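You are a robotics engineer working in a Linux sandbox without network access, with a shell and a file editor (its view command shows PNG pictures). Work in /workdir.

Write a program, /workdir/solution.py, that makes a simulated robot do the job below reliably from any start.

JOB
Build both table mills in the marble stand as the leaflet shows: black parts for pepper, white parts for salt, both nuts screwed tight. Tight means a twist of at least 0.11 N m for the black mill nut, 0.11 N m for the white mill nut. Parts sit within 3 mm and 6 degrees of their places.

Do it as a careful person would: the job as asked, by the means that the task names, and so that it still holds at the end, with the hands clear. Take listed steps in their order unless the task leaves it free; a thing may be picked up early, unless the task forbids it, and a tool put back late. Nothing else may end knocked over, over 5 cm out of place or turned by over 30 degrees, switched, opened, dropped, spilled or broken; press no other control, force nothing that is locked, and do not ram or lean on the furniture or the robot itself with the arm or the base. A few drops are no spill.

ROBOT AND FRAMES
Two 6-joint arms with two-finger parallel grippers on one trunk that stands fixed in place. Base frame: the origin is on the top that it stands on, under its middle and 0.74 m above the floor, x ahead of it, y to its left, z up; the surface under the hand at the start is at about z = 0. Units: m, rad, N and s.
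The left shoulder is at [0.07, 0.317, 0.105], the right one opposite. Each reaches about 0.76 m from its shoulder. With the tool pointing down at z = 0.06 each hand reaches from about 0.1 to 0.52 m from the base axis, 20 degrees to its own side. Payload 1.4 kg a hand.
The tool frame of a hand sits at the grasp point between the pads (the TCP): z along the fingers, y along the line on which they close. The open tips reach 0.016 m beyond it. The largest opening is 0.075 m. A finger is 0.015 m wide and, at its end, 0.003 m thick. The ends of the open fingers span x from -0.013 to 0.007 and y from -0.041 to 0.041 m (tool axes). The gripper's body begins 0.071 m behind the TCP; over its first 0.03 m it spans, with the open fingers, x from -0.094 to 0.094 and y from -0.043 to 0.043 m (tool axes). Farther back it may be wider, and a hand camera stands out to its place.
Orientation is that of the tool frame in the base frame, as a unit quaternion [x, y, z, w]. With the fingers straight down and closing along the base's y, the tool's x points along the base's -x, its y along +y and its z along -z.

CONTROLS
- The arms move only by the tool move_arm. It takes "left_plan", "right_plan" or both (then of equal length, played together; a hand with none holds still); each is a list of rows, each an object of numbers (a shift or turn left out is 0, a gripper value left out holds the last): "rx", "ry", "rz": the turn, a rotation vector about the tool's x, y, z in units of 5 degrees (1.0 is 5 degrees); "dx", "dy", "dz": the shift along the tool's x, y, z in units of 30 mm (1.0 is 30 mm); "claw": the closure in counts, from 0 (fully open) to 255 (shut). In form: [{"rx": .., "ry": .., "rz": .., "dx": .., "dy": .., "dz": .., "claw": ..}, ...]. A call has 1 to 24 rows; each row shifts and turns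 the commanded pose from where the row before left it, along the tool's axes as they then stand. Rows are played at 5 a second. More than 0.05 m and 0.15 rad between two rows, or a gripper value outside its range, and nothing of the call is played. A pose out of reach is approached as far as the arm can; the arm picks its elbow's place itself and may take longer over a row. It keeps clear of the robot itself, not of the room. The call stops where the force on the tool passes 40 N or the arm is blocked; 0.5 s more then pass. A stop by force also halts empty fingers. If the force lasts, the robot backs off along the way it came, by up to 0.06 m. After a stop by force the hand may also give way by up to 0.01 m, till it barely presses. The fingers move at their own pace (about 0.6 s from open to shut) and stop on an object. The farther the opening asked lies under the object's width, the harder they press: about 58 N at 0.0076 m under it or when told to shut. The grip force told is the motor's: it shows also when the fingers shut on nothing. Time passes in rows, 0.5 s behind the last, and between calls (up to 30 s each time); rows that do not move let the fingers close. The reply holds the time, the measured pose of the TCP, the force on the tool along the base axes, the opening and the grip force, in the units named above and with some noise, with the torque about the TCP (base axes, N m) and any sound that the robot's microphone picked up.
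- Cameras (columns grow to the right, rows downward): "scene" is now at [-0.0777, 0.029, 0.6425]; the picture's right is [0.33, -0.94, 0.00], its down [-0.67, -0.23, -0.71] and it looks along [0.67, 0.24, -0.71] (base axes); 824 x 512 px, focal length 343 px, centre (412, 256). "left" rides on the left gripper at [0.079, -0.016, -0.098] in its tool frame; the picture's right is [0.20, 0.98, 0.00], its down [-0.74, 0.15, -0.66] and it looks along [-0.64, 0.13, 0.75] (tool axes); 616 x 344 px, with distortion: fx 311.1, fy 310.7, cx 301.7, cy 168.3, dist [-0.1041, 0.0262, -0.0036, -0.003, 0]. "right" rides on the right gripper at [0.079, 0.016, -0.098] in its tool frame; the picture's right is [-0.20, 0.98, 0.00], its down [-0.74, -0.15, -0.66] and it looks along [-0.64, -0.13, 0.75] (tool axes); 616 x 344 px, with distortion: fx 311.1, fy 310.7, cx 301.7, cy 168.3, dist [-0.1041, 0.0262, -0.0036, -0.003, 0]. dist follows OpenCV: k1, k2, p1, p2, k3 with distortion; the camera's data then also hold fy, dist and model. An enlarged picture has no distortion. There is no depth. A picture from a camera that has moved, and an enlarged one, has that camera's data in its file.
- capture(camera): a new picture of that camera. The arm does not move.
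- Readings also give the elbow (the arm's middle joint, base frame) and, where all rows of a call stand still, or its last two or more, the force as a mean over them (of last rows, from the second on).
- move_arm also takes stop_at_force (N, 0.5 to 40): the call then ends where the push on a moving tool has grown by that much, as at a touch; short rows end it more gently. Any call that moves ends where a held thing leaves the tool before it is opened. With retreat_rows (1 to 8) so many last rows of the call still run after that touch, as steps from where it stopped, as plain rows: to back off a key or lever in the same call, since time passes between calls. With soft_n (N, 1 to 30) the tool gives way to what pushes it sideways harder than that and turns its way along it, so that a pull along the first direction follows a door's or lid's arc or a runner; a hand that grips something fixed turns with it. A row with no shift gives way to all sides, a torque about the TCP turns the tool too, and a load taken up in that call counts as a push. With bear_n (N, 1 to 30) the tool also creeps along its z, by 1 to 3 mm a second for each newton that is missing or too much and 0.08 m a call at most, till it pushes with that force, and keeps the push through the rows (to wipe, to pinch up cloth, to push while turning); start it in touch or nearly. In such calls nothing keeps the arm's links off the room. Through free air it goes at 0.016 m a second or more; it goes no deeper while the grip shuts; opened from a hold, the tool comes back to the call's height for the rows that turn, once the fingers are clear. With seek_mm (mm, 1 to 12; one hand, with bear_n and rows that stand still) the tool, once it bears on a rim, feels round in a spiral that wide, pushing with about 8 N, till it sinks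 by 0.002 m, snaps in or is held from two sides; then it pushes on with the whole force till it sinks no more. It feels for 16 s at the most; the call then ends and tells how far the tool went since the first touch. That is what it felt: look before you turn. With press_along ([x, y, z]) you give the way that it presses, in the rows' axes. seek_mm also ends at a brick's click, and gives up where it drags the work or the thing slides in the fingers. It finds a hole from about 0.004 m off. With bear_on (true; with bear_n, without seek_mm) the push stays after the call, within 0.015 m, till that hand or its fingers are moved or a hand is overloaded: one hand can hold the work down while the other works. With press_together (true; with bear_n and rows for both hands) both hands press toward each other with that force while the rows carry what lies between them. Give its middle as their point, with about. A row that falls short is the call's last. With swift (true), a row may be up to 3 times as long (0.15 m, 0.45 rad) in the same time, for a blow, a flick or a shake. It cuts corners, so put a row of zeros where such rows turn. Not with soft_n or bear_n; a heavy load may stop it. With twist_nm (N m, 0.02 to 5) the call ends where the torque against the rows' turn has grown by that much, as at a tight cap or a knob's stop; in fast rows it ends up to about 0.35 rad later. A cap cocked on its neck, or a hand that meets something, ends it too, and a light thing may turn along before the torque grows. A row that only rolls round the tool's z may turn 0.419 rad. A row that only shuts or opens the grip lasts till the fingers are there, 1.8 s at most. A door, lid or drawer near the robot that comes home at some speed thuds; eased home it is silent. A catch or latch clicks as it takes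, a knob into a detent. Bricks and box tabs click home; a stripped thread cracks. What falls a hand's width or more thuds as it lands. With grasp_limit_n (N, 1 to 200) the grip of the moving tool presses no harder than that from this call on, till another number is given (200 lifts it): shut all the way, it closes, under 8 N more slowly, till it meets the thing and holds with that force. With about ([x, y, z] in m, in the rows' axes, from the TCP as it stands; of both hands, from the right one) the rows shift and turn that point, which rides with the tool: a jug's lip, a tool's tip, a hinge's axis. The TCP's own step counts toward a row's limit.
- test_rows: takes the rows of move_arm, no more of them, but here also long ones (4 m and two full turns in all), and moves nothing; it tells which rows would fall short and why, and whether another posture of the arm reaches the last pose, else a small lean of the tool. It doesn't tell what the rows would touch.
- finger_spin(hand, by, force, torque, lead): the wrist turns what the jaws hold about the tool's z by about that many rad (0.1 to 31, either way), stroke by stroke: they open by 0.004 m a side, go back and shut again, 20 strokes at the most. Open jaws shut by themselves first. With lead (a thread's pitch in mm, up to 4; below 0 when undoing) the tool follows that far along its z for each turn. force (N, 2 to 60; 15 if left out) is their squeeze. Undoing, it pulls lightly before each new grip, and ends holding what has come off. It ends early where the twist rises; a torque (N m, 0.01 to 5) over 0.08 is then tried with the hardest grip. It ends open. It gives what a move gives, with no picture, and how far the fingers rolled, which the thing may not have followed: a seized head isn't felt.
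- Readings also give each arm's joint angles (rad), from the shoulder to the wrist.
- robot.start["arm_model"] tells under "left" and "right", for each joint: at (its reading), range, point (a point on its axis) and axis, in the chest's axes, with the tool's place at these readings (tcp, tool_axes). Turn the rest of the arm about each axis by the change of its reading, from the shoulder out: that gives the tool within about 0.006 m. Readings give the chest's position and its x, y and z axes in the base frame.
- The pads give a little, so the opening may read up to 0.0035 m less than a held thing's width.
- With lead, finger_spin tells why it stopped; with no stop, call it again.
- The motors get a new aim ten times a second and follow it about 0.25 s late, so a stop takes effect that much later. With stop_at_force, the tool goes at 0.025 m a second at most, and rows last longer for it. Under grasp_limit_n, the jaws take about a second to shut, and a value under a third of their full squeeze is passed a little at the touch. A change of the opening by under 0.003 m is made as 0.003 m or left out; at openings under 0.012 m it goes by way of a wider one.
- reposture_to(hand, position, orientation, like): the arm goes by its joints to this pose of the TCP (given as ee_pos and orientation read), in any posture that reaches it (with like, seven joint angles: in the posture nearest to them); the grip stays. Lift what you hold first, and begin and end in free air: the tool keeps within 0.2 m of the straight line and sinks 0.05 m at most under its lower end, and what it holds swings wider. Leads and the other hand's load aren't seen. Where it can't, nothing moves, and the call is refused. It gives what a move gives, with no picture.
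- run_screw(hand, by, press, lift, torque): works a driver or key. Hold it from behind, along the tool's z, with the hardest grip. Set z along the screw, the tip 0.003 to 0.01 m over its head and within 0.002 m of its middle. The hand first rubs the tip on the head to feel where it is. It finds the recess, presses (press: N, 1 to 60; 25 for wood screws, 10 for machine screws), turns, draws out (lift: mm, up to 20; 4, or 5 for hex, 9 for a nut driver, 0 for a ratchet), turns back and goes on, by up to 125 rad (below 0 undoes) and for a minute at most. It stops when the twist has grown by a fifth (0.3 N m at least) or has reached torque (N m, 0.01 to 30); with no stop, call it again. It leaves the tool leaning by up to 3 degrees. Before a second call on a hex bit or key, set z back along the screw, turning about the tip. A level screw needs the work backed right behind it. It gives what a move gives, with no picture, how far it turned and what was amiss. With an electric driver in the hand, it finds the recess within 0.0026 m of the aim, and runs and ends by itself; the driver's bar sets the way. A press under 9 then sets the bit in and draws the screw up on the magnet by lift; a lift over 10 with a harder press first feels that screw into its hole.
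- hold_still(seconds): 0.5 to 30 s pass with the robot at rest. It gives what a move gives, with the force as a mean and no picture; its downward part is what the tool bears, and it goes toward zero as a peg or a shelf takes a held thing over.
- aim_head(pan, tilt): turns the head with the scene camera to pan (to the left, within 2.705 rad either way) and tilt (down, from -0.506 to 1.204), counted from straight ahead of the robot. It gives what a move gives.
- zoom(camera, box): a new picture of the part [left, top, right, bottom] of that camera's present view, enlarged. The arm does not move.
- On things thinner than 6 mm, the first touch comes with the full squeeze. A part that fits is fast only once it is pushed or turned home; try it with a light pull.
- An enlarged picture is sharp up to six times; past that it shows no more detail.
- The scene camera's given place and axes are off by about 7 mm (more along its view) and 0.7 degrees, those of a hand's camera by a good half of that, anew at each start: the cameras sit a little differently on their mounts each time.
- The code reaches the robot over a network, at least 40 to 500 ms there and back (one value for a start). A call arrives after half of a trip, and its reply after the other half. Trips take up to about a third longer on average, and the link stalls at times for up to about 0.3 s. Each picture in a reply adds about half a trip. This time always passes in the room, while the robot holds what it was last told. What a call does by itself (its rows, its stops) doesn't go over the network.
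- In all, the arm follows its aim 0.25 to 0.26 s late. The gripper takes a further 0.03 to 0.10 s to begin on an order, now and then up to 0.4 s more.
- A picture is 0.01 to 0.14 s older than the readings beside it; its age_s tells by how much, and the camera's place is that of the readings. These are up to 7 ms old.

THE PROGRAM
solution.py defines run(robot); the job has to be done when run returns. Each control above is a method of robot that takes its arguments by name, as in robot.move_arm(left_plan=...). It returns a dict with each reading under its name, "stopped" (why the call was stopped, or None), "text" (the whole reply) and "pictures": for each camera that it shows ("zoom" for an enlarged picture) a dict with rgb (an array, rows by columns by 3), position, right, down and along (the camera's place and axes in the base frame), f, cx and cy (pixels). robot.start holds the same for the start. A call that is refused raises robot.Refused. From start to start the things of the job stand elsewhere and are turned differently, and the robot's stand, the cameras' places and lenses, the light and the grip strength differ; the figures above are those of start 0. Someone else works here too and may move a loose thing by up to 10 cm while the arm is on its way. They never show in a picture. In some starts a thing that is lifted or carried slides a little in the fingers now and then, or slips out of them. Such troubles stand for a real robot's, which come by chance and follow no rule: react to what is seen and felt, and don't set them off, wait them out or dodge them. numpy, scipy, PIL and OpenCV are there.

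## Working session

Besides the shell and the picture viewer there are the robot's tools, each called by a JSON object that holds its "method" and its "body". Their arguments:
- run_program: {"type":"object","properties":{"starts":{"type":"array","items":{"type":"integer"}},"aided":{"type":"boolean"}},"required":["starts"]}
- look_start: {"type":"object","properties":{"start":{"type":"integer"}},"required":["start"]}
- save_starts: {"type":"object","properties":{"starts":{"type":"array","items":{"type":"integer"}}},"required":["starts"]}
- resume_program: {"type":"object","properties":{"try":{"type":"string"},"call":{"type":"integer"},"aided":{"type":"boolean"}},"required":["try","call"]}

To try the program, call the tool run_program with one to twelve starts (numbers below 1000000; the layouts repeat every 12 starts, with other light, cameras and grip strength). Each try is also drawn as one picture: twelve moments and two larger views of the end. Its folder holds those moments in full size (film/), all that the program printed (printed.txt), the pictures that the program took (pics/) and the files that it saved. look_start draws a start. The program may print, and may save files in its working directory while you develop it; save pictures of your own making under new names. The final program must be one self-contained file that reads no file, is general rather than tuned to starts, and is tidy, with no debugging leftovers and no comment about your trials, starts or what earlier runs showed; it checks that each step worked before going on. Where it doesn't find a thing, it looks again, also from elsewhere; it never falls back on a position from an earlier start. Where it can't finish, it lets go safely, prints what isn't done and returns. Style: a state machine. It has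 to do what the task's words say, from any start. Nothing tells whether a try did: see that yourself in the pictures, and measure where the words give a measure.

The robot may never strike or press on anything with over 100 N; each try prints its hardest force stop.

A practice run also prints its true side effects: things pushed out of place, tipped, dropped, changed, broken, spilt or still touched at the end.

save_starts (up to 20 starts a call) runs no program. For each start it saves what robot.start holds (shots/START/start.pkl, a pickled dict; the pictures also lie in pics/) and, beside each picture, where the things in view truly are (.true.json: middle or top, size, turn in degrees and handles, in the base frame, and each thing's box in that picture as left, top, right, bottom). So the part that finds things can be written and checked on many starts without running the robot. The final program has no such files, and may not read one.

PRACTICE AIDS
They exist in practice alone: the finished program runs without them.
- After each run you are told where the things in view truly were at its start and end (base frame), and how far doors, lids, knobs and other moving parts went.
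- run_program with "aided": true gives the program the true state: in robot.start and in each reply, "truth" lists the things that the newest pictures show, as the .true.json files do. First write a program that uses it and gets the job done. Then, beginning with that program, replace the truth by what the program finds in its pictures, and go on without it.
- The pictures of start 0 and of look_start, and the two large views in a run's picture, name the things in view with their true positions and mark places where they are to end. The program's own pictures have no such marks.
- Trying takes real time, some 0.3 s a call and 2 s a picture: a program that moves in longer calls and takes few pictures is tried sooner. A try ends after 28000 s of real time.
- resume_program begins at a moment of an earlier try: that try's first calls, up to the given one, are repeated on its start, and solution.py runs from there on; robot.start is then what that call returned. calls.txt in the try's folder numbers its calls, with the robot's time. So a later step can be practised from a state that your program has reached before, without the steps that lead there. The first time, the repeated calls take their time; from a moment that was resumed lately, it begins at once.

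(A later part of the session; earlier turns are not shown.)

```bash
cd /workdir/dev; cat p1_base.py p2_vision.py
```

```text
"""Builds a pepper mill and a salt mill in their marble stand.

The left hand assembles. The right hand fetches what the left cannot reach and lends its camera
for a view from the side. Lengths are in m and angles in rad, unless a name or a note says mm.
"""
import contextlib
import copy
import itertools
import re

import cv2
import numpy as np
from scipy import ndimage
from scipy.linalg import block_diag
from scipy.sparse.csgraph import shortest_path
from scipy.spatial import ConvexHull
from scipy.spatial.distance import cdist
from scipy.spatial.transform import Rotation

MM = 0.001
UP = np.array([0.0, 0.0, 1.0])


class Trouble(Exception):
    """A step did not work; the state machine decides what is tried next."""


# ---------------------------------------------------------------------------------- geometry

def vec(*values):
    return np.array(values, float)


def norm(v):
    return np.sqrt(np.einsum("...i,...i", v, v))


def unit(v):
    return v / np.maximum(norm(v), 1e-12)[..., None]


def wrap(angle):
    return (angle + np.pi) % (2 * np.pi) - np.pi


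def level(angle):
    """The level direction with this bearing."""
    return vec(np.cos(angle), np.sin(angle), 0.0)


def bearing(v):
    return np.arctan2(v[..., 1], v[..., 0])


def at_height(point, z):
    return vec(point[0], point[1], z)


def grid(*ranges):
    return [values.ravel() for values in np.meshgrid(*ranges, indexing="ij")]


def rot(rotvec):
    return Rotation.from_rotvec(rotvec).as_matrix()


def rotvec_of(matrix):
    return Rotation.from_matrix(matrix).as_rotvec()


def angle_between(a, b):
    return np.arctan2(norm(np.cross(a, b)), np.sum(a * b, axis=-1))


def turn_onto(a, b):
    """The shortest turn that takes direction a to direction b, as a rotation vector."""
    axis = np.cross(a, b)
    if norm(axis) < 1e-9:
        axis = np.cross(a, vec(0.6, 0.8, 0.0))
    return unit(axis) * angle_between(a, b)


def lopsided(way, along, across):
    """An ellipsoid, as a matrix, that reaches `along` this way and `across` all others."""
    return across * np.eye(3) + (along - across) * np.outer(unit(way), unit(way))


class Pose:
    """A place p and axes R (as columns)."""

    def __init__(self, p, R=None):
        self.p = np.array(p, float)
        self.R = np.eye(3) if R is None else np.array(R, float)

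    @staticmethod
    def along(p, axis):
        return Pose(p, rot(turn_onto(UP, axis)))

    @property
    def axis(self):
        return self.R[:, 2]

    def point(self, local):
        return np.asarray(local) @ self.R.T + self.p

    def local(self, points):
        return (np.asarray(points) - self.p) @ self.R

    def on_axis(self, height):
        return self.p + self.axis * height

    def __mul__(self, other):
        return Pose(self.point(other.p), self.R @ other.R)

    def inverse(self):
        return Pose(-self.p @ self.R, self.R.T)

    def shifted(self, shift):
        return Pose(self.p + shift, self.R)

    def turned(self, rotvec, about):
        R = rot(rotvec)
        return Pose(about + R @ (self.p - about), R @ self.R)


ORIGIN = Pose(np.zeros(3))


# ---------------------------------------------------------------------------------- pictures

class View:
    """An undistorted picture with its camera."""

    BINS = 8
    CHANNELS = np.float32([[0.33, 0.34, 0.33], [0.7, 0.0, -0.7], [-0.4, 0.8, -0.4]])

    def __init__(self, picture):
        self.rgb = np.asarray(picture["rgb"], np.float32)
        self.size = vec(self.rgb.shape[1], self.rgb.shape[0])
        self.eye = np.array(picture["position"], float)
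        self.axes = np.array([picture[k] for k in ("right", "down", "along")], float)
        self.f = float(picture["f"])
        self.centre = vec(picture["cx"], picture["cy"]) - 0.5
        self._cache = {}

    def project(self, points):
        c = (np.asarray(points) - self.eye) @ self.axes.T
        return self.centre + self.f * c[..., :2] / np.maximum(c[..., 2:], 1e-3)

    def depth(self, points):
        return (np.asarray(points) - self.eye) @ self.axes[2]

    def ray(self, pixels):
        xy = (np.asarray(pixels) - self.centre) / self.f
        return xy @ self.axes[:2] + self.axes[2]

    def on_plane(self, pixels, z=0.0):
        ray = self.ray(pixels)
        return self.eye + ray * (z - self.eye[2]) / np.minimum(ray[..., 2:], -1e-3)

    def holds(self, pixels, border=3):
        return np.all((pixels > border) & (pixels < self.size - 1 - border), axis=-1)

    @staticmethod
    def sample(image, pixels):
        """The image's values at pixels of any array shape."""
        flat = np.asarray(pixels, np.float32).reshape(-1, 2)
        grid = np.zeros((len(flat) // 1024 + 1, 1024, 2), np.float32)
        grid.reshape(-1, 2)[:len(flat)] = flat
        values = cv2.remap(image, grid, None, cv2.INTER_LINEAR, borderMode=cv2.BORDER_REPLICATE)
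        return values.reshape((-1,) + image.shape[2:])[:len(flat)].reshape(pixels.shape[:-1] + image.shape[2:])

    def slopes(self, blur):
        """Slopes of brightness and colour along columns and rows, in units of the picture's grain."""
        if ("slopes", blur) not in self._cache:
            smooth = cv2.GaussianBlur(cv2.transform(self.rgb, self.CHANNELS), (0, 0), blur)
            gx, gy = (cv2.Sobel(smooth, cv2.CV_32F, *order, ksize=1, scale=0.5) for order in ((1, 0), (0, 1)))
            grain = np.percentile(np.abs(gx[::7, ::7]), 40, axis=(0, 1)) * 1.9
            scale = np.diag(1 / np.maximum(grain, 0.3 / blur))
            self._cache["slopes", blur] = cv2.transform(gx, scale), cv2.transform(gy, scale)
        return self._cache["slopes", blur]

    @staticmethod
    def edge_worth(across, along):
        """0 to 1: how surely slopes across and along a line mean an edge on that line."""
        strength = np.maximum(norm(across) - 0.8 * norm(along), 0.0)
        return strength ** 2 / (strength ** 2 + 9.0)

    def edge_maps(self):
        """For each direction of the normal, a half-size map of the edges' worth."""
        if "maps" not in self._cache:
            gx, gy = (g[::2, ::2].copy() for g in self.slopes(1.6))
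            angles = np.float32(np.arange(self.BINS) * np.pi / self.BINS)
            worth = [self.edge_worth(gx * c + gy * s, gy * c - gx * s).astype(np.float32)
                     for c, s in zip(np.cos(angles), np.sin(angles))]
            self._cache["maps"] = [cv2.GaussianBlur(w, (0, 0), 0.7) for w in worth]
        return self._cache["maps"]

    def detail(self):
        """A map, from 0 to 3, of fine detail; seen from near, the wood has none."""
        if "detail" not in self._cache:
            fine, coarse = (cv2.GaussianBlur(self.rgb.mean(axis=2), (0, 0), blur) for blur in (0.9, 2.0))
            self._cache["detail"] = np.clip(np.abs(fine - coarse) / (np.percentile(np.abs(fine - coarse), 60) + 1e-3) - 3, 0, 3)
        return self._cache["detail"]

    def edge_profiles(self, pixels, normals, offsets, blur):
        """The worth of an edge at each offset along each normal."""
        tangents = normals[:, ::-1] * (-1, 1)
        spots = (pixels[:, None, None] + normals[:, None, None] * offsets[None, :, None, None]
                 + tangents[:, None, None] * vec(-2.5, 0.0, 2.5)[None, None, :, None])
        gx, gy = (self.sample(g, spots).mean(axis=2) for g in self.slopes(blur))
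        nx, ny = normals[:, :1, None], normals[:, 1:, None]
        across, along = gx * nx + gy * ny, gy * nx - gx * ny
        return self.edge_worth(across, along), norm(across)


# ---------------------------------------------------------------------------------- shapes

def circle(x, y, z, radius):
    return [(x + radius * np.cos(t), y + radius * np.sin(t), z) for t in np.linspace(0, 2 * np.pi, 41)]


class Turned:
    """A solid of revolution about its z. Its outlines are lists of (radius, height) in mm.

    `walls` give a silhouette, `rims` show as circles; each ends with a weight, below 0 where no edge should be. `section` is a
    list of polygons of the solid, for what it hides. `drums` (radius, bottom, top) enclose it.
    The band `face` (bottom, top, radius) shows its colour.
    """

    CELL = 0.25 * MM

    def __init__(self, section, walls, rims, drums=None, face=None, reversible=False):
        self.section, self.walls, self.rims, self.reversible = section, walls, rims, reversible
        self.radius, self.height = np.vstack(section).max(axis=0) * MM
        self.drums = drums or [(self.radius / MM, 0, self.height / MM)]
        self.face = vec(*face) * MM if face else vec(0.3 * self.height, 0.97 * self.height, 0.85 * self.radius)
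        self.hulls = np.array([circle(0, 0, z0, r)[::2] + circle(0, 0, z1, r)[::2] for r, z0, z1 in self.drums]) * MM
        self.corners = self.hulls.reshape(-1, 3)
        solid = np.zeros((int(self.height / self.CELL) + 4, int(self.radius / self.CELL) + 4), np.uint8)
        for polygon in section:
            cv2.fillPoly(solid, [np.round(np.array(polygon) * MM / self.CELL + (0, 1)).astype(np.int32)], 1)
        self.solid = cv2.erode(solid, np.ones((5, 5), np.uint8)) > 0

    def topped(self, other, lift):
        """This solid with another one on its axis, `lift` higher."""
        dz = lift / MM
        return Turned(self.section + [[(r, z + dz) for r, z in polygon] for polygon in other.section],
                      self.walls + [(r0, z0 + dz, r1, z1 + dz, w) for r0, z0, r1, z1, w in other.walls],
                      self.rims + [(r, z + dz, w) for r, z, w in other.rims],
                      self.drums + [(r, z0 + dz, z1 + dz) for r, z0, z1 in other.drums])

    def width_at(self, height):
        return 2 * MM * min(self.drums, key=lambda drum: max(drum[1] - height / MM, height / MM - drum[2]))[0]

    def gap(self, pose, points):
        """How far the points lie outside."""
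        local = pose.local(points)
        r, z0, z1 = np.transpose(self.drums) * MM
        out, z = norm(local[..., None, :2]) - r, local[..., 2:]
        over = np.maximum(z0 - z, z - z1)
        return (np.hypot(np.maximum(out, 0), np.maximum(over, 0)) + np.minimum(np.maximum(out, over), 0)).min(axis=-1)

    def hides(self, pose, points, eye):
        """Which of the points this solid hides from the eye."""
        start = pose.local(points)
        ray = unit(pose.local(eye) - start)
        flat = np.maximum(norm(ray[:, :2]), 1e-3)
        nearest = -np.sum(start[:, :2] * ray[:, :2], axis=1) / flat ** 2
        inside = np.sqrt(np.maximum(self.radius ** 2 - norm(start[:, :2] + ray[:, :2] * nearest[:, None]) ** 2, 0)) / flat
        ends = np.sort((vec(0, self.height) - start[:, 2:]) / (ray[:, 2:] + 1e-9), axis=1)
        enters = np.maximum(np.maximum(nearest - inside, ends[:, 0]), 0)
        leaves = np.minimum(np.minimum(nearest + inside, ends[:, 1]), norm(pose.local(eye) - start))
        steps = np.linspace(enters, np.maximum(leaves, enters), 64, axis=1)
        x, y, z = (start[:, k, None] + ray[:, k, None] * steps for k in range(3))
        column = np.minimum(np.sqrt(x * x + y * y) / self.CELL, self.solid.shape[1] - 1)
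        row = np.clip(z / self.CELL + 1.5, 0, self.solid.shape[0] - 1)
        return self.solid[row.astype(int), column.astype(int)].any(axis=1)

    def edges(self, pose, eye, spacing):
        """Points on the edges that the eye sees, with their directions and weights."""
        seen_from = pose.local(eye)
        distance, facing = np.hypot(*seen_from[:2]) + 1e-9, bearing(seen_from)
        lines = []
        for r, z, weight in self.rims:
            t = np.linspace(0, 2 * np.pi, max(12, int(2 * np.pi * r * MM / spacing)), endpoint=False)
            c, s = np.cos(t), np.sin(t)
            lines.append((np.c_[r * c, r * s, z + 0 * t] * MM, np.c_[-s, c, 0 * t], weight))
        for r0, z0, r1, z1, weight in self.walls:
            cosine = (r0 * MM + (r1 - r0) / (z1 - z0) * (seen_from[2] - z0 * MM)) / distance
            if abs(cosine) < 1:
                count = max(2, int(abs(z1 - z0) * MM / spacing))
                t = (np.arange(count)[:, None] + 0.5) / count
                for side in (-1, 1):
                    out = level(facing + side * np.arccos(cosine))
                    a, b = (out * r0 + UP * z0) * MM, (out * r1 + UP * z1) * MM
                    lines.append((a + (b - a) * t, unit(b - a) + 0 * t, weight))
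        return visible_edges(self, pose, eye, lines)


def drum(radius, height):
    return Turned([[(0, 0), (radius, 0), (radius, height), (0, height)]], [], [])


def visible_edges(shape, pose, eye, lines):
    points = pose.point(np.vstack([line[0] for line in lines]))
    tangents = np.vstack([line[1] for line in lines]) @ pose.R.T
    weights = np.concatenate([np.full(len(line[0]), line[2]) for line in lines])
    shown = ~shape.hides(pose, points, eye)
    return points[shown], tangents[shown], weights[shown]


class Block:
    """A convex solid, given by its corners, with `lines` (corners, weight) that show as edges; all in mm."""

    def __init__(self, corners, lines=()):
        self.corners = np.array(corners, float) * MM
        self.hulls = self.corners[None]
        self.lines = [(np.array(line, float) * MM, weight) for line, weight in lines]
        self.planes = np.unique(ConvexHull(self.corners).equations.round(6), axis=0)
        self.radius, self.height = norm(self.corners[:, :2]).max(), self.corners[:, 2].max()

    @staticmethod
    def slab(length, width, height, lines=()):
        ring = [(x * length / 2, y * width / 2) for x, y in ((-1, -1), (1, -1), (1, 1), (-1, 1), (-1, -1))]
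        top, foot = ([(x, y, z) for x, y in ring] for z in (height, 0))
        return Block(top + foot, [(top, 1.0), (foot, 0.3), *lines])

    def gap(self, pose, points):
        """How far the points lie outside, at the least."""
        return (pose.local(points) @ self.planes[:, :3].T + self.planes[:, 3]).max(axis=-1)

    def hides(self, pose, points, eye):
        start = pose.local(points)
        outside = start @ self.planes[:, :3].T + self.planes[:, 3] + 0.2 * MM
        closing = (pose.local(eye) - start) @ self.planes[:, :3].T
        crossing = -outside / np.where(np.abs(closing) < 1e-12, 1e-12, closing)
        enters = np.where(closing < 0, crossing, 0.0).max(axis=1)
        leaves = np.where(closing >= 0, crossing, 1.0).min(axis=1)
        return enters < leaves

    def edges(self, pose, eye, spacing):
        lines = []
        for corners, weight in self.lines:
            for a, b in zip(corners, corners[1:]):
                count = max(1, int(norm(b - a) / spacing))
                t = (np.arange(count)[:, None] + 0.5) / count
                lines.append((a + (b - a) * t, unit(b - a) + 0 * t, weight))
        return visible_edges(self, pose, eye, lines)


class Balls:
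    """A solid made of balls."""

    AROUND = unit(np.array([way for way in itertools.product((-1.0, 0.0, 1.0), repeat=3) if any(way)]))

    def __init__(self, centres, radii):
        self.centres, self.radii = centres, radii
        self.hulls = centres[:, None] + radii[:, None, None] * self.AROUND
< truncated lines 360-369 >
...(toward - share[..., None] * ray[:, None]) < radii).any(axis=1)

    def hides(self, pose, points, eye):
        return self.cover(self.centres, self.radii, pose.local(points), pose.local(eye))


class Group:
    """Several (shape, pose) pairs as one rigid shape, for fitting; it counts as having the first one's size."""

    def __init__(self, members):
        self.members, self.radius, self.height = members, members[0][0].radius, members[0][0].height
        self.corners = np.vstack([pose.point(shape.corners) for shape, pose in members])

    def edges(self, pose, eye, spacing):
        members, found = [(shape, pose * place) for shape, place in self.members], []
        for shape, place in members:
            edges = shape.edges(place, eye, spacing)
            for other, where in members:
                if where is not place and other.height > 0.02:
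                    shown = ~other.hides(where, edges[0], eye)
                    edges = [values[shown] for values in edges]
            found.append(edges)
        return [np.concatenate(values) for values in zip(*found)]


def fingertips(opening):
    """The outlines of both fingertips as the hand's own camera sees them, in the tool's frame."""
    back = [(6, 2.9, 15.5), (6.6, 3.8, 9.6), (7.2, 4.5, 2.6), (8, 5.1, -5.4), (8, 8.4, -17.4)]
    pad = [(5.4, 0.15, 15), (-4.5, 0.15, 15), (-13.3, 0.15, 4.6), (-26, 0.15, -11.4)]
    lines = [([(x, side * (opening / MM / 2 + y), z) for x, y, z in line], 1.0)
             for side in (-1, 1) for line in (back, pad)]
    return Block(PALM.corners / MM, lines)


def finger(side):
    """One finger as two blocks, in the tool's frame but with its pad on y = 0; the first has its outlines."""
    end = [(-36, -18, 7), (-13.3, 4.6, 4.5), (-5.3, 15.8, 3), (5.8, 15.8, 3), (7.2, 2.6, 4.5), (8.2, -18, 8.5)]
    root = [(8.5, -18, 9), (-38, -18, 7), (9, -45, 30), (-95, -50, 20), (9, -70, 30), (-95, -70, 20)]
    faces = [[[(x, side * thickness * outer, z) for x, z, thickness in piece] for outer in (0, 1)] for piece in (end, root)]
    return [Block(faces[0][0] + faces[0][1], [(face, 1.0) for face in faces[0]]), Block(faces[1][0] + faces[1][1])]


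FINGERS = {side: finger(side) for side in (-1, 1)}
PALM = Block(list(itertools.product((-95, 12), (-45, 45), (-85, -60))))


def finger_pair(near, opening):
    """The outlines of both fingers' ends, in the tool's frame, as they look from the side `near`."""
    lines = [(line / MM + (0, side * opening / MM / 2, 0), weight) for side in (near, -near) for line, weight in FINGERS[side][0].lines]
    return Block(np.vstack([line for line, _ in lines[:2]]), lines[:3])


# The inner ends of the plates that the arms stand on, in the base frame.
PLATES = Block([(x, y, z) for x in (24, 96) for y in (-300, 300) for z in (0, 2)],
               [([(x, side * y, 2) for x, y in ((24, 265), (24, 205), (29, 200), (91, 200), (96, 205), (96, 250))], 1.0)
                for side in (-1, 1)]
               + [(circle(x, y, 2, 3)[::5], 1.0) for x in (40, 80) for y in (-250, -210, 210, 250)])
# The stand's wells lie along its x; its labels lie toward -y.
WELLS = [vec(x, 0.008, 0.012) for x in (-0.055, 0.055)]
LABELS = [vec(x, -0.037, 0.026) for x in (-0.055, 0.055)]
STAND = Block.slab(210, 100, 26, [(circle(x, 8, 26, 29.3), 1.5) for x in (-55, 55)])
PEGS = [vec(x, 0.0, 0.009) for x in (-0.081, -0.027, 0.027, 0.081)]
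BOARD = Block.slab(210, 44, 9)
PEG = Block.slab(5, 5, 11)
SHAPES = {
    "jar": Turned(
        [[(0, 0), (25, 0), (28, 4), (25.7, 88), (25.5, 90), (20.8, 90), (20.8, 100), (19.8, 102), (17.7, 102),
          (17.5, 96), (3, 96), (3, 146.5), (1.8, 148), (0, 148)]],
        [(27.6, 6, 25.4, 84, 0.3), (20.8, 91, 20.7, 100, 1), (3, 97, 3, 139, 1), (2.75, 140, 2.75, 146.3, 2)],
        [(25.5, 90, 1), (25.6, 87.8, 0.4), (19.8, 102, 0.7), (17.7, 102, 0.7), (20.8, 90, 0.3), (17.5, 96, 0.3),
         (27, 1, 0.3), (1.9, 148, 1)],
        [(28, 0, 90), (21, 90, 102), (3, 102, 148)], (90, 102, 19.5)),
    "spring": Turned(
        [[(4.8, 0), (6.3, 0), (6.3, 16), (4.8, 16)]],
        [(6.2, 1, 6.2, 15, 1)],
        [(6.15, 0.5, 1), (6.15, 15.5, 1), (4.72, 15.8, 0.7), (4.72, 0.2, 0.7)], reversible=True),
    "ring": Turned(
        [[(13, 0), (16.3, 0), (17, 23), (16.3, 24), (13, 24)]],
        [(16.75, 1, 16.9, 23, 1)],
        [(16.6, 0.4, 1), (16.9, 23.4, 1), (13, 24, 1), (13, 0, 1)], reversible=True),
    "cone": Turned(
        [[(3.6, 0), (8.2, 0), (11.7, 10), (11.7, 19), (9, 20), (3.6, 20)]],
        [(8.65, 0.5, 11.8, 10, 1), (11.8, 10, 11.8, 18.5, 1)],
        [(8.35, 0, 1), (11.8, 10, 0.3), (11.75, 19, 0.7), (3.65, 20, 1.5), (3.65, 0, 1.5)]),
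    "crown": Turned(
        [[(22, 0), (25.7, 0), (27, 48), (25.6, 50), (3.7, 50), (3.7, 44), (22, 44)]],
        [(25.7, 1, 27, 47, 1)],
        [(25.5, 0.3, 0.5), (25.7, 50, 1), (26.9, 48, 0.3), (3.7, 50, 3), (22, 0, 0.5)], face=(46, 50, 18)),
    "nut": Turned(
        [[(0, 12), (3.2, 12), (3.2, 0), (12.3, 0), (13, 1), (13, 14.5), (11, 17), (0, 17)]],
        [(13.05, 1, 13.05, 14.5, 1)],
        [(12.6, 0.4, 1), (13.05, 14.5, 0.3), (11.05, 17, 1), (3.2, 0, 1.5)]),
}
JAR_BODY = drum(28, 90).topped(drum(21, 12), 0.09)
# Seen from the side, any coil of a spring might pass for its end: the end has no edges below it.
SPRING_END = Turned(SHAPES["spring"].section, [(6.2, 0.3, 6.2, 15, 1)],
                    [(6.15, 0.1, 1), (6.15, 1.5, 1), (6.15, 15.5, 1), (4.72, 15.8, 0.7), (6.15, -1.7, -0.4), (6.15, -3.3, -0.4)])
SEATS = {"jar": 0.0, "spring": 0.096, "ring": 0.096, "cone": 0.112, "crown": 0.090, "nut": 0.140}


# ---------------------------------------------------------------------------------- fitting

class Fit:
    """Lays a shape's edges onto those of a picture, starting from a guessed pose.

    `spread` (m) and `tilt` (rad) tell how far off the guess may be: each is one size, one for each
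    base axis, or an ellipsoid. `screens` are (shape, pose) pairs that may stand in front. `span`
    limits the edges that count to these heights of the shape. It tilts about its middle, or about
    the height `pivot`.
    """

    def __init__(self, view, shape, guess, spread, tilt=0.05, screens=(), span=None, pivot=None):
        self.view, self.shape, self.guess, self.span = view, shape, guess, span
        outline = shape.edges(guess, view.eye, shape.radius / 3)[0]
        outline = np.vstack([outline, guess.point(shape.corners[::3] * (1.05, 1.05, 1.0))])
        self.screens = [(solid, place) for solid, place in screens if solid.hides(place, outline, view.eye).any()]
        height = np.mean(span) if span else max(shape.height, 0) / 2
        self.pivot_height = height if pivot is None else pivot
        self.pivot, middle = guess.on_axis(self.pivot_height), guess.on_axis(height)
        self.pose, self.score, self.share, self.whole_weight = guess, 0.0, 0.0, 1.0
        self.scale = view.f / max(view.depth(middle), 0.02)
        self.spacing = np.clip(shape.radius * self.scale / 14, 2, 6) / self.scale
        spread, tilt = (size if np.ndim(size) == 2 else np.eye(3) * size for size in (spread, tilt))
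        self.prior = np.linalg.inv(block_diag(spread @ spread, tilt @ tilt))
        sight = unit(middle - view.eye)
        self.deeper = sight / np.sqrt(sight @ self.prior[:3, :3] @ sight)
        to_pixels = self.scale * (view.axes[:2] - np.outer((view.project(middle) - view.centre) / view.f, view.axes[2]))
        self.scatter = to_pixels @ spread @ spread @ to_pixels.T

    def edges(self, pose):
        points, tangents, weights = self.shape.edges(pose, self.view.eye, self.spacing)
        keep = np.ones(len(points), bool)
        if self.span:
            heights = pose.local(points)[:, 2]
            keep &= (heights >= self.span[0]) & (heights <= self.span[1])
        self.whole_weight = weights[keep].clip(0).sum()
        for shape, place in self.screens:
            keep &= ~shape.hides(place, points, self.view.eye)
        return points[keep], tangents[keep], weights[keep]

    def in_picture(self, points, tangents):
        pixels = self.view.project(points)
        run = unit(self.view.project(points + tangents * 1e-4) - pixels)
        return pixels, run[:, ::-1] * (1, -1)

    def starts(self, guess, count):
        """The likeliest shifts of a guess across the line of sight."""
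        points, tangents, weights = self.edges(guess)
        reach = int(np.clip(1.25 * np.sqrt(self.scatter.diagonal().max()), 2, 130))
        pixels, normals = self.in_picture(points, tangents)
        bins = np.round(bearing(normals) / np.pi * View.BINS).astype(int) % View.BINS
        maps = [np.pad(m, 2 * reach + 1, constant_values=0.12) for m in self.view.edge_maps()]
        total = np.zeros((2 * reach + 1,) * 2, np.float32)
        near = self.view.holds(pixels, -2 * reach + 2)
        for (x, y), k, weight in zip(np.round(pixels[near] / 2).astype(int) + reach + 1, bins[near], weights[near]):
            total += np.float32(weight) * maps[k][y:y + 2 * reach + 1, x:x + 2 * reach + 1]
        shifts = 2.0 * np.stack(np.meshgrid(*[np.arange(-reach, reach + 1)] * 2), axis=-1)
        total = total / max(weights[near].clip(0).sum(), 1e-6) - 0.006 * np.sum(shifts @ np.linalg.inv(self.scatter) * shifts, axis=-1)
        rows, columns = np.nonzero(total == ndimage.maximum_filter(total, 5))
        best = np.argsort(-total[rows, columns])[:count]
        return [guess.shifted(shifts[rows[i], columns[i]] @ self.view.axes[:2] / self.scale) for i in best]

    def error(self, pose):
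        return np.r_[pose.on_axis(self.pivot_height) - self.pivot, rotvec_of(pose.R @ self.guess.R.T)]

    def refine(self, pose, slacks=(5, 4, 3, 2.2, 1.6, 1.2, 1.0, 1.0)):
        """Draws the edges, round by round, to the picture's edges within a shrinking slack (px)."""
        for round_number, slack in enumerate(slacks):
            if round_number % 3 == 0:
                points, tangents, weights = self.edges(pose)
                local, runs = pose.local(points), tangents @ pose.R
            points = pose.point(local)
            pixels, normals = self.in_picture(points, runs @ pose.R.T)
            offsets = np.linspace(-2.5, 2.5, 21) * slack
            worth, strength = self.view.edge_profiles(pixels, normals, offsets, 1.6 if slack > 2 else 1.1)
            crest = (strength / (ndimage.maximum_filter1d(strength, int(8 / slack) * 2 + 1, axis=1) + 1e-6)) ** 6
            belief = worth * crest * np.exp(-0.5 * (offsets / slack) ** 2)
            mass = belief.sum(axis=1) + 1e-9
            misses = belief @ offsets / mass
            trust = belief.max(axis=1)
            trust = weights.clip(0) * self.view.holds(pixels) * trust / (trust + 0.15) / (6 * (slack ** 2 + 0.5))
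            pivot = pose.on_axis(self.pivot_height)
            pull = (self.view.f * normals @ self.view.axes[:2]
                    - np.sum(normals * (pixels - self.view.centre), axis=1)[:, None] * self.view.axes[2])
            pull /= self.view.depth(points)[:, None]
            J = np.c_[pull, np.cross(points - pivot, pull)]
            step = np.linalg.solve(J.T @ (J * trust[:, None]) + self.prior,
                                   1.3 * J.T @ (trust * misses) - self.prior @ self.error(pose))
            pose = pose.turned(step[3:], pivot).shifted(step[:3])
        return pose

    def rate(self, pose):
        """The share of the edges that the picture bears out, and the share that is in view."""
        points, tangents, weights = self.edges(pose)
        pixels, normals = self.in_picture(points, tangents)
        shown = self.view.holds(pixels)
        weight = weights[shown].clip(0).sum()
        if np.sum(weights[shown] > 0) < 8:
            return 0.0, 0.0
        worth, strength = self.view.edge_profiles(pixels, normals, np.arange(-4.0, 5.0), 1.1)
        worth = worth[:, 3:6].max(axis=1) * (strength[:, 3:6].max(axis=1) / (strength.max(axis=1) + 1e-6)) ** 2
        return max(worth[shown] @ weights[shown] / weight, 0.0), weight / self.whole_weight

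    @property
    def evidence(self):
        """The score, raised for a shape that explains much: for choosing among shapes."""
        return self.score * min(1.0, 0.4 + self.share) + 0.06 * np.log(self.score * self.share * self.whole_weight * self.spacing / 0.1 + 1e-3)

    def detail(self):
        """The picture's fine detail, pixel by pixel, inside the shape's outline."""
        inside = np.zeros(self.view.rgb.shape[:2], np.uint8)
        outline = cv2.convexHull(np.round(self.view.project(self.pose.point(self.shape.corners))).astype(np.int32))
        cv2.polylines(cv2.fillConvexPoly(inside, outline, 1), [outline], True, 1, 5)
        return np.r_[self.view.detail()[inside > 0], 0.0]

    def skin(self):
        """Points of the shape's upper part that the picture shows."""
        low, high, radius = self.shape.face
        points = self.pose.point([p for z in np.linspace(low, high, 5) for p in circle(0, 0, z, radius)[::2]])
        for shape, place in self.screens:
            points = points[~shape.hides(place, points, self.view.eye)]
        return points if len(points) else self.pose.p[None]

    def paleness(self):
        """How bright the shape is in blue, against what lies around it."""
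        around = self.pose.on_axis(self.shape.height / 4) + circle(0, 0, 0, self.shape.radius + 0.025)
        own, other = (self.view.sample(self.view.rgb, self.view.project(points))[:, 2] for points in (self.skin(), around))
        return np.percentile(own, 70) / (np.percentile(other, 60) + 1)

    def run(self, tries=3):
        """Searches and refines; with no tries, only refines the guess."""
        points = self.edges(self.guess)[0]
        if len(points) < 8:
            return self
        growth = np.ptp(self.view.project(points + self.deeper) - self.view.project(points), axis=0).max()
        guesses = [self.guess.shifted(k * self.deeper) for k in ((0, -1.3, 1.3) if growth > 8 else (0,))]
        best = -np.inf
        for start in [start for guess in guesses for start in self.starts(guess, tries)] or [self.guess]:
            pose = self.refine(start)
            score, share = self.rate(pose)
            error = self.error(pose)
            merit = score * share ** 0.3 - 0.004 * error @ self.prior @ error
            if merit > best:
                best, self.pose, self.score, self.share = merit, pose, score, share
        return self



def rough_fit(view, shape, guess, screens, height=0.0):
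    """Fits a large shape, around this height of it, for a camera that errs most in where it points."""
    middle = guess.on_axis(height)
    sight, fits = middle - view.eye, []
    spread = lopsided(sight, 0.008, 0.006 + 0.04 * norm(sight))
    for roll in (0.0, -0.045, 0.045):
        if not any(fit.score > 0.7 for fit in fits):
            fits.append(Fit(view, shape, guess.turned(unit(sight) * roll, middle), spread, 0.05, screens, pivot=height).run(4))
    return max(fits, key=lambda fit: fit.score)
```

```bash
cd /workdir/dev; cat p3_arm.py p4_world.py
```

```text
# ---------------------------------------------------------------------------------- the robot

TIPS = vec(-0.002, 0.0, 0.016)      # the point between the fingertips, in the tool's frame
WIDEST = 0.075


def pointing(yaw, lean, side=0.0):
    """Tool axes that point down, lean by `lean` toward the bearing `yaw` and by `side` to its left; takes arrays too."""
    yaw, lean, side = np.broadcast_arrays(yaw, lean, side)
    turns = Rotation.from_euler("yxz", np.c_[-lean.ravel(), side.ravel(), yaw.ravel()]).as_matrix()
    return (turns * vec(-1, 1, -1)).reshape(yaw.shape + (3, 3))


def tips_at(point, R):
    return Pose(point - R @ TIPS, R)


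class Chain:
    """An arm's kinematics, for arrays of postures: azimuth, shoulder, elbow, pitch, yaw and roll."""

    UPPER, FORE, FORE_BEND, WRIST = 0.264, 0.2522, 0.2402, 0.074
    TOOL = vec(0.044, 0.0, 0.1663)
    LOW = vec(-2.5, -1.536, 0.25, -1.536, -1.536, -2.06)
    HIGH = vec(2.5, 2.06, 3.054, 1.536, 1.536, 2.06)

    def __init__(self, side):
        self.side, self.base = side, vec(0.06, 0.3 * side, 0.0)

    def links(self, q):
        """The tool's place and axes, the joints' places and the direction of the yaw joint."""
        q = np.moveaxis(np.asarray(q), -1, 0)[..., None]
        ahead = np.cos(q[0]) * vec(1, 0, 0) + np.sin(q[0]) * vec(0, 1, 0)

        def tilted(angle):
            return ahead * np.sin(angle) + UP * np.cos(angle)

        shoulder = self.base + 0.02 * ahead + 0.105 * UP
        elbow = shoulder + self.UPPER * tilted(q[1])
        knuckle = elbow + self.FORE * tilted(q[1] + q[2] - self.FORE_BEND)
        link, pin = tilted(q[1] + q[2] + q[3]), tilted(q[1] + q[2] + q[3] - np.pi / 2)
        wrist = knuckle + self.WRIST * link
        z = link * np.cos(q[4]) + np.cross(UP, ahead) * np.sin(q[4])
        x = -pin * np.cos(q[5]) - np.cross(z, pin) * np.sin(q[5])
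        R = np.stack([x, np.cross(z, x), z], axis=-1)
        return wrist + R @ self.TOOL, R, (shoulder, elbow, knuckle, wrist), pin

    def outreach(self, q):
        """How far the wrist is ahead of the arm's upright axis; near that axis the arm swings wildly."""
        wrist = self.links(q)[2][-1] - self.base
        return wrist[..., 0] * np.cos(q[..., 0]) + wrist[..., 1] * np.sin(q[..., 0])

    def solve(self, p, R):
        """The postures for these tool poses, and how far (rad) each lies inside the arm's limits."""
        wrist = p - R @ self.TOOL - self.base
        azimuth, out = bearing(wrist), norm(wrist[..., :2])
        ahead = unit(wrist * vec(1, 1, 0))
        x, z = R[..., 0], R[..., 2]
        tilt = np.arctan2(np.sum(z * ahead, axis=-1), z[..., 2]) % (2 * np.pi)
        yaw = np.arcsin(np.clip(np.sum(z * np.cross(UP, ahead), axis=-1), -1, 1))
        pin = UP * np.sin(tilt)[..., None] - ahead * np.cos(tilt)[..., None]
        roll = np.arctan2(-np.sum(x * np.cross(z, pin), axis=-1), -np.sum(x * pin, axis=-1))
        u, v = out - 0.02 - self.WRIST * np.sin(tilt), wrist[..., 2] - 0.105 - self.WRIST * np.cos(tilt)
        bend = np.arccos(np.clip((u * u + v * v - self.UPPER ** 2 - self.FORE ** 2) / (2 * self.UPPER * self.FORE), -1, 1))
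        shoulder = np.arctan2(u, v) - np.arctan2(self.FORE * np.sin(bend), self.UPPER + self.FORE * np.cos(bend))
        elbow = bend + self.FORE_BEND
        q = np.stack([azimuth, shoulder, elbow, tilt - shoulder - elbow, yaw, roll], axis=-1)
        return q, np.minimum(np.minimum(q - self.LOW, self.HIGH - q).min(axis=-1), 4 * (out - 0.05))

    def hand_balls(self, opening):
        """Balls (x, y, z, radius) in the tool's frame that fill the hand; the first 16 are the fingers' ends."""
        finger = [(0, 2, 12, 5), (2, 4, 1, 7), (-12, 3, 0, 8), (0, 7, -15, 10), (-18, 6, -15, 10), (-33, 4, -17, 8),
                  (-4, 13, -35, 15), (-28, 11, -35, 14), (-52, 8, -38, 12), (-4, 15, -55, 17), (-30, 14, -55, 17),
                  (-56, 10, -55, 16), (-81, 6, -57, 14)]
        balls = [(x, side * (opening / MM / 2 + y), z, r) for x, y, z, r in finger for side in (-1, 1)]
        balls += [(x, y, -72, 18) for x in (-80, -55, -30, -4) for y in (-30, 0, 30)]
        balls += [(-44, 0, z, 31) for z in (-100, -130, -160)]
        balls += [(28, 0, -90, 15), (55, -8 * self.side, -95, 15), (86, -18 * self.side, -106, 22)]
        return np.array(balls) * MM

    def balls(self, q, carried):
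        """Centres and radii of balls that fill the arm: those `carried` in the tool's frame, then the links'."""
        p, R, (shoulder, elbow, knuckle, wrist), pin = self.links(q)
        links = [(wrist + 0.04 * pin, 0.037), (wrist + 0.072 * pin, 0.037), (knuckle, 0.048), (elbow, 0.055)]
        links += [(elbow + (knuckle - elbow) * t, 0.048) for t in (0.25, 0.5, 0.75)]
        links += [(shoulder + (elbow - shoulder) * t, 0.042) for t in (0.75, 0.5, 0.25)] + [(shoulder, 0.055)]
        centres = np.concatenate([p[..., None, :] + carried[:, :3] @ np.swapaxes(R, -1, -2),
                                  np.stack([centre for centre, _ in links], axis=-2)], axis=-2)
        return centres, np.r_[carried[:, 3], [radius for _, radius in links]]


class Link:
    """The calls to the robot, and its latest readings."""

    def __init__(self, robot):
        self.robot, self.readings = robot, dict(robot.start)

    def call(self, control, **arguments):
        try:
            reply = getattr(self.robot, control)(**arguments)
        except self.robot.Refused as refusal:
            raise Trouble(f"{control} was refused: {refusal}") from None
        self.readings.update(reply)
        return reply


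class Camera:
    """Takes enlarged pictures of chosen spots. `error` is where, by its given place, it sees the base frame."""

    def __init__(self, link, name):
        self.link, self.name, self.error = link, name, ORIGIN
        self.whole = View(link.call("capture", camera=name)["pictures"][name])

    def nominal(self, points):
        """Where these points would have to be for the first picture to show them as the next one will."""
        return self.error.point(points)

    def mounting_error(self):
        return np.zeros(3)

    def enlarge(self, pixel, times):
        half = self.whole.size / (2 * np.clip(times, 1.0, 6.0))
        middle = np.clip(pixel, half, self.whole.size - half)
        box = [float(v) for v in (*(middle - half), *(middle + half))]
        view = View(self.link.call("zoom", camera=self.name, box=box)["pictures"]["zoom"])
        view.eye, view.axes = self.error.local(view.eye + self.mounting_error()), view.axes @ self.error.R
        return view

    def look(self, points, border):
        """A picture that holds these points and `border` (m) around them."""
        points = self.nominal(np.atleast_2d(points))
        pixels = self.whole.project(points)
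        pad = border * self.whole.f / max(self.whole.depth(points).min(), 0.03)
        low, high = pixels.min(axis=0) - pad, pixels.max(axis=0) + pad
        return self.enlarge((low + high) / 2, (self.whole.size / (high - low)).min())


class HeadCamera(Camera):
    """Looks down on the whole table; the plates under the arms show how far off its given place is."""

    def __init__(self, link):
        link.call("aim_head", pan=0.15, tilt=1.0)
        super().__init__(link, "scene")
        view = self.look(PLATES.corners, 0.03)
        fit = Fit(view, PLATES, ORIGIN, 0.015, vec(0.03, 0.012, 0.025), pivot=view.eye[2]).run(6)
        if fit.score > 0.5:
            self.error = fit.pose


class HandCamera(Camera):
    """Its pictures are placed by the arm's readings and by `shift`, its measured offset on the mount."""

    def __init__(self, arm):
        super().__init__(arm.link, arm.name)
        self.arm, self.first_pose, self.shift, self.trust = arm, arm.pose, np.zeros(3), 0.6
        self.place = arm.pose.local(self.whole.eye)
        self.sight = unit(self.whole.axes[2] - 0.2 * self.whole.axes[1]) @ arm.pose.R

    def nominal(self, points):
        return self.first_pose.point(self.arm.pose.local(super().nominal(points)) - self.shift)

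    def mounting_error(self):
        return self.arm.pose.R @ self.shift

    def frames(self, local):
        """Whether points, given in the tool's frame, show in the picture beyond the fingers."""
        pixels = self.whole.project(self.first_pose.point(local))
        return self.whole.holds(pixels, 30) & (pixels[..., 1] < 0.6 * self.whole.size[1])

    def with_bearings(self, landmarks, screens):
        """A copy, good while the arm stands, whose error is measured by known (shape, pose) pairs if they show."""
        view = self.enlarge(self.whole.size / 2, 1.0)
        middle = Pose(view.on_plane(view.size * (0.5, 0.35)))
        fit = rough_fit(view, Group([(shape, middle.inverse() * pose) for shape, pose in landmarks]), middle, screens)
        camera = copy.copy(self)
        camera.error = fit.pose * middle.inverse() if fit.score > 0.55 else ORIGIN
        return camera

    def true_up(self):
        """Measures the camera's offset by where it sees its own fingertips; the clearest measurement holds."""
        pose = self.arm.pose
        fit = Fit(self.look(pose.point(vec(0, 0, -0.005)), 0.045), fingertips(self.arm.opening), pose, 0.005, 0.005).run(2)
        if fit.score > self.trust:
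            self.trust, self.shift = fit.score, self.shift - pose.local(fit.pose.p)


class Arm:
    """Moves one arm through poses that are given as the readings give them."""

    STEP, TURN = 0.035, 0.13

    def __init__(self, link, name, side):
        self.link, self.name, self.chain = link, name, Chain(side)
        self.camera = HandCamera(self)
        self.load = None        # the Thing in the fingers
        self.grip = self.first_grip = None      # its pose in the tool's frame: now, and as it was taken

    def reading(self, what):
        return np.array(self.link.readings[f"{self.name}_{what}"], float)

    @property
    def pose(self):
        return Pose(self.reading("ee_pos"), Rotation.from_quat(self.reading("orientation")).as_matrix())

    @property
    def opening(self):
        return float(self.reading("gripper_width"))

    @property
    def posture(self):
        return self.chain.solve(self.pose.p, self.pose.R)[0]

    def body(self, shrink=1.0):
        """The arm as it stands, as a (shape, pose) pair."""
        centres, radii = self.chain.balls(self.posture, self.chain.hand_balls(self.opening))
        return Balls(centres, radii * shrink), ORIGIN

    def fingers(self):
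        """The fingers as they stand, as (shape, pose) pairs."""
        pose = self.pose
        return [(block, pose * Pose((0, side * self.opening / 2, 0))) for side in (-1, 1) for block in FINGERS[side]]

    def screens(self, camera):
        """The arm as far as it may hide things from this camera."""
        if camera is not self.camera:
            return [self.body(0.85)]
        centres, radii = self.chain.balls(self.posture, np.zeros((0, 4)))
        return self.fingers() + [(PALM, self.pose), (Balls(centres, 0.85 * radii), ORIGIN)]

    @staticmethod
    def rows(poses):
        rows = []
        for a, b in zip(poses, poses[1:]):
            step = np.r_[a.local(b.p) / 0.03, rotvec_of(a.R.T @ b.R) / np.radians(5)]
            rows.append(dict(zip(("dx", "dy", "dz", "rx", "ry", "rz"), map(float, step))))
        return rows

    @staticmethod
    def claw_row(opening):
        return {"claw": float(np.clip(255 * (1 - opening / WIDEST), 0, 255))}

    def play(self, rows, **options):
        """Plays rows. Tells whether a stop that was asked for ended them; any other stop is a Trouble."""
        options = {name: value for name, value in options.items() if value is not None}
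        for first in range(0, len(rows), 24):
            stopped = self.link.call("move_arm", **{f"{self.name}_plan": rows[first:first + 24]}, **options)["stopped"]
            if stopped and "asked" not in stopped:
                raise Trouble(f"the {self.name} arm {stopped.split(';')[0]}")
            if stopped:
                return True
        return False

    def reaches(self, poses):
        """Whether the robot, which keeps clear of its body by rules of its own, would take the tool through these poses."""
        first = self.chain.solve(poses[0].p, poses[0].R)[0]
        lead = [Pose(*self.chain.links(q)[:2]) for q in np.linspace(self.posture, first, 6, endpoint=False)]
        short = re.search(r"short: row ([\d, ]+)", self.link.call("test_rows", **{f"{self.name}_plan": self.rows(lead + poses)})["text"])
        return not short or max(map(int, re.findall(r"\d+", short.group(1)))) < len(lead)

    def line(self, start, goal, step, turn):
        swing = rotvec_of(goal.R @ start.R.T)
        count = int(max(norm(goal.p - start.p) / step, norm(swing) / turn)) + 1
        return [Pose(start.p + (goal.p - start.p) * t, rot(swing * t) @ start.R) for t in np.linspace(0, 1, count + 1)]

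    def slide(self, goal, step=0.015, **options):
        """Moves in a straight line; tells whether a touch stopped it."""
        return self.play(self.rows(self.line(self.pose, goal, step, 0.1)), **options)

    def settle(self, goal, tolerance=1.0 * MM):
        """Moves in a straight line, and again for what the soft joints left over."""
        for _ in range(3):
            self.slide(goal)
            if norm(self.pose.p - goal.p) < tolerance:
                break
        if norm(self.pose.p - goal.p) > 0.008:
            raise Trouble(f"the {self.name} arm fell short of its goal")

    def sweep(self, postures):
        """Moves evenly from posture to posture, slowly at the ends."""
        poses = [Pose(*self.chain.links(postures[0])[:2])]
        for a, b in zip(postures, postures[1:]):
            p, R = self.chain.links(np.linspace(a, b, 200))[:2]
            turns = Rotation.from_matrix(R[1:] @ np.swapaxes(R[:-1], 1, 2)).magnitude()
            effort = np.r_[0, np.cumsum(np.maximum(norm(np.diff(p, axis=0)) / self.STEP, turns / self.TURN))]
            marks = np.linspace(0, effort[-1], int(effort[-1]) + 2)
            marks = np.sort(np.r_[marks[1:], 0.3 * marks[1], marks[-1] - 0.3 * marks[1]])
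            for t in np.interp(marks, effort, np.linspace(0, 1, 200)):
                poses.append(Pose(*self.chain.links(a + (b - a) * t)[:2]))
        self.play(self.rows(poses))

    def open(self, opening):
        if abs(opening - self.opening) > 0.003:
            self.play([self.claw_row(opening)])

    @staticmethod
    def centred(grip, shape):
        """A part's pose in the tool's frame, drawn to the middle between the fingers."""
        endwise = abs(grip.axis[1]) > 0.7
        held = grip.on_axis(shape.height / 2 if endwise else np.clip(grip.local(TIPS)[2], 0, shape.height))
        return grip.turned(turn_onto(grip.axis, grip.axis * ((0, 1, 0) if endwise else (1, 0, 1))), held).shifted(vec(0, -held[1], 0))

    def take(self, thing, pose, force):
        """Shuts the fingers on a part that was seen at this pose."""
        grip = self.centred(self.pose.inverse() * pose, thing.shape)
        self.play([self.claw_row(0.0)], grasp_limit_n=force)
        self.load, self.grip, self.first_grip = thing, grip, grip
        if not self.holding():
            self.let_go()
            raise Trouble(f"the {self.name} hand got no hold of the {thing}")

    def review_grip(self, screens=()):
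        """Fits the held part, which may have slid or turned between the fingers but cannot have moved through them."""
        shape, across, screens = self.load.shape, self.pose.R[:, 1], self.fingers() + list(screens)

        def fitted(view, grip, slide, turn):
            guess = self.pose * self.centred(grip, shape)
            return Fit(view, shape, guess, lopsided(across, 0.0008, slide), lopsided(across, turn, 0.015), screens).run()

        corners = (self.pose * self.grip).point(shape.corners)
        fit = fitted(self.camera.look(corners, 0.008), self.grip, 0.0012, 0.025)
        others = [fitted(fit.view, self.first_grip, 0.004, 0.12)] if fit.score < 0.7 else []
        if max(one.score for one in [fit] + others) < 0.5:
            view = self.camera.look(corners, 0.008 + shape.height / 2)
            others += [fitted(view, self.first_grip.turned(vec(0, turn, 0), TIPS), 0.005, 0.12) for turn in (-0.75, -0.5, -0.25, 0.25, 0.5, 0.75)]
        moved = [one for one in others if one.score > 0.55 and one.evidence > fit.evidence + 0.1]
        fit = max(moved, key=lambda one: one.evidence, default=fit)
        if fit.score < 0.42:
            return None
        self.grip = self.pose.inverse() * fit.pose
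        return fit

    def holding(self):
        shape, grip = self.load.shape, self.first_grip
        width = shape.height if abs(grip.axis[1]) > 0.7 else shape.width_at(grip.local(TIPS)[2])
        return max(width - 0.0085, 0.0015) < self.opening < width + 0.003

    def check_load(self):
        if self.load and not self.holding():
            raise Trouble(f"the {self.name} hand has lost its hold of the {self.load}")

    def let_go(self):
        self.open(self.load.opening)
        self.load = None

# ---------------------------------------------------------------------------------- the world

COLOURS = ("black", "white")
STEPS = ("jar", "spring", "ring", "cone", "crown", "nut")       # the leaflet's order
STEEL = ("spring", "crown")                                     # these fit either mill


class Thing:
    """A part of a mill; its pose has its origin in the middle of the part's underside."""

    def __init__(self, kind, colour, pose, score=1.0):
        self.kind, self.colour, self.pose, self.score = kind, "steel" if kind in STEEL else colour, pose, score
        self.shape, self.tries = SHAPES[kind], 0
        self.rough = False      # whether it was only seen from afar by a hand's camera that had no bearings
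        self.shunned = []       # the tool's axes in the grasps that were tried on it
        self.sightings = {}     # by arm: its pose in that arm's readings
        self.opening = min(2 * self.shape.radius + 0.02, WIDEST)

    def __str__(self):
        return f"{self.colour} {self.kind}"

    @property
    def middle(self):
        return self.pose.on_axis(self.shape.height / 2)

    @property
    def upright(self):
        return self.pose.axis[2] > 0.7

    @property
    def lying(self):
        return abs(self.pose.axis[2]) <= 0.7

    @property
    def rest_height(self):
        """How high its middle is over what it rests on."""
        return self.shape.radius if self.lying else self.shape.height / 2

    def hidden(self, screens, eye):
        points = self.pose.point(self.shape.corners[::4])
        return np.any([shape.hides(pose, points, eye) for shape, pose in screens if pose is not self.pose], axis=0).mean() > 0.3

    def among(self, things):
        return any(self.kind == other.kind and norm(self.middle - other.middle) < 0.02 + self.shape.radius for other in things)


class Mill:
    """One mill as far as it is built."""

    def __init__(self, colour):
        self.colour, self.well = colour, None
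        self.checked, self.tight = True, False  # whether its last part was seen to sit right; whether its nut is tight
        self.parts, self.shapes = [], []        # with each part, the shape of all up to it

    def __str__(self):
        return "pepper mill" if self.colour == "black" else "salt mill"

    @property
    def shape(self):
        return self.shapes[-1]

    def add(self, kind):
        self.shapes.append(self.shape.topped(SHAPES[kind], SEATS[kind]) if self.parts else SHAPES[kind])
        self.parts.append(kind)
        self.checked = False

    def remove(self):
        del self.parts[-1], self.shapes[-1]
        self.checked = True

    def needs(self):
        """The (kind, colour) of the parts that are still to come, in their order."""
        return [(kind, "steel" if kind in STEEL else self.colour) for kind in STEPS[len(self.parts):]]


class World:
    """What is known of the table, as (shape, pose) pairs and Things."""

    FEET = [(Block.slab(72, 200, 12), Pose((0.06, y, 0))) for y in (-0.3, 0.3)] + [(drum(54, 30), Pose((0.01, 0, 0)))]
    TURRETS = [(drum(42, 140), Pose((0.065, y, 0))) for y in (-0.3, 0.3)]
    MAST = (drum(38, 700), ORIGIN)
    # The robot keeps its hands out of these, which lie over its arms' plates.
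    KEEP_OUT = [(Balls(np.linspace(-0.072, 0.072, 9)[:, None] * vec(0, 1, 0), np.full(9, 0.039)), Pose((0.06, y, 0.041)))
                for y in (-0.3, 0.3)]

    def __init__(self):
        self.room, self.clutter, self.loose = [], [], []
        self.stand = self.board = None
        self.mills = [Mill(colour) for colour in COLOURS]

    def fixtures(self, without=()):
        solids = self.FEET + self.room + [(STAND, self.stand)] * bool(self.stand and STAND not in without)
        return solids + [(mill.shape, Pose(mill.well)) for mill in self.mills if mill.parts and mill not in without]

    def furniture(self):
        """What stands fixed and may hide things."""
        return self.TURRETS + self.fixtures()

    def pegs(self):
        return [(PEG, self.board * Pose(peg)) for peg in PEGS] if self.board else []

    def solids(self, without=()):
        """What a hand has to keep clear of."""
        solids = self.fixtures(without) + self.clutter + self.pegs() + self.KEEP_OUT + [self.MAST]
        solids += [(BOARD, self.board)] * bool(self.board and BOARD not in without)
        return solids + [(thing.shape, thing.pose) for thing in self.loose if thing not in without]

    def landmarks(self):
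        """The solids whose edges are known."""
        solids = self.furniture() + [(PLATES, ORIGIN)] + [(BOARD, self.board)] * bool(self.board)
        solids = [(shape, pose) for shape, pose in solids if (shape.lines if isinstance(shape, Block) else shape.rims)]
        return solids[::-1] + [(thing.shape, thing.pose) for thing in self.loose if not thing.rough]

    def replace(self, old, new):
        """Notes a part that a hand has seen or put down, as resting squarely on what is under it."""
        axis = unit(new.pose.axis * (vec(1, 1, 0) if new.lying else UP))
        axis = axis * (-1 if new.shape.reversible and axis[2] < 0 else 1)
        middle = at_height(new.middle, self.floor(new.middle) + new.rest_height)
        new.pose = Pose.along(middle - axis * new.shape.height / 2, axis)
        new.tries, new.shunned, new.sightings = (old.tries, old.shunned, {}) if old else (0, [], {})
        self.loose = [thing for thing in self.loose if thing is not old] + [new]

    def floor(self, point):
        """The height of what a part would stand on here."""
        slabs = [(shape, pose) for shape, pose in ((STAND, self.stand), (BOARD, self.board)) if pose]
        return max((shape.height for shape, pose in slabs if shape.gap(pose, at_height(point, 0.004)) < 0), default=0.0)

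    @staticmethod
    def within_reach(points):
        return (np.hypot(points[..., 0] - 0.06, np.abs(points[..., 1]) - 0.3) < 0.68) & (points[..., 0] > -0.03) & (norm(points[..., :2]) > 0.085)

    def wanted(self):
        """The (kind, colour) of each part that is not built in yet."""
        return [part for mill in self.mills for part in mill.needs()]


def less(wanted, things):
    """What remains of a list of (kind, colour) when these things are taken from it."""
    rest = list(wanted)
    for thing in things:
        if (thing.kind, thing.colour) in rest:
            rest.remove((thing.kind, thing.colour))
    return rest


def clearance(solids, centres, radii, most=0.04):
    """The least gap between any of the balls and any solid, up to `most`; balls lie along the last axis."""
    points = centres.reshape(-1, 3)
    radii = np.broadcast_to(radii, centres.shape[:-1]).ravel()
    gaps = np.full(len(points), most)
    for shape, pose in solids:
        corners = pose.point(shape.corners)
        low, high = corners.min(axis=0) - most, corners.max(axis=0) + most
        near = np.arange(len(points))
        for k in (2, 1, 0):
            near = near[(points[near, k] + radii[near] > low[k]) & (points[near, k] - radii[near] < high[k])]
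        if len(near):
            gaps[near] = np.minimum(gaps[near], shape.gap(pose, points[near]) - radii[near])
    return gaps.reshape(centres.shape[:-1]).min(axis=-1)
```

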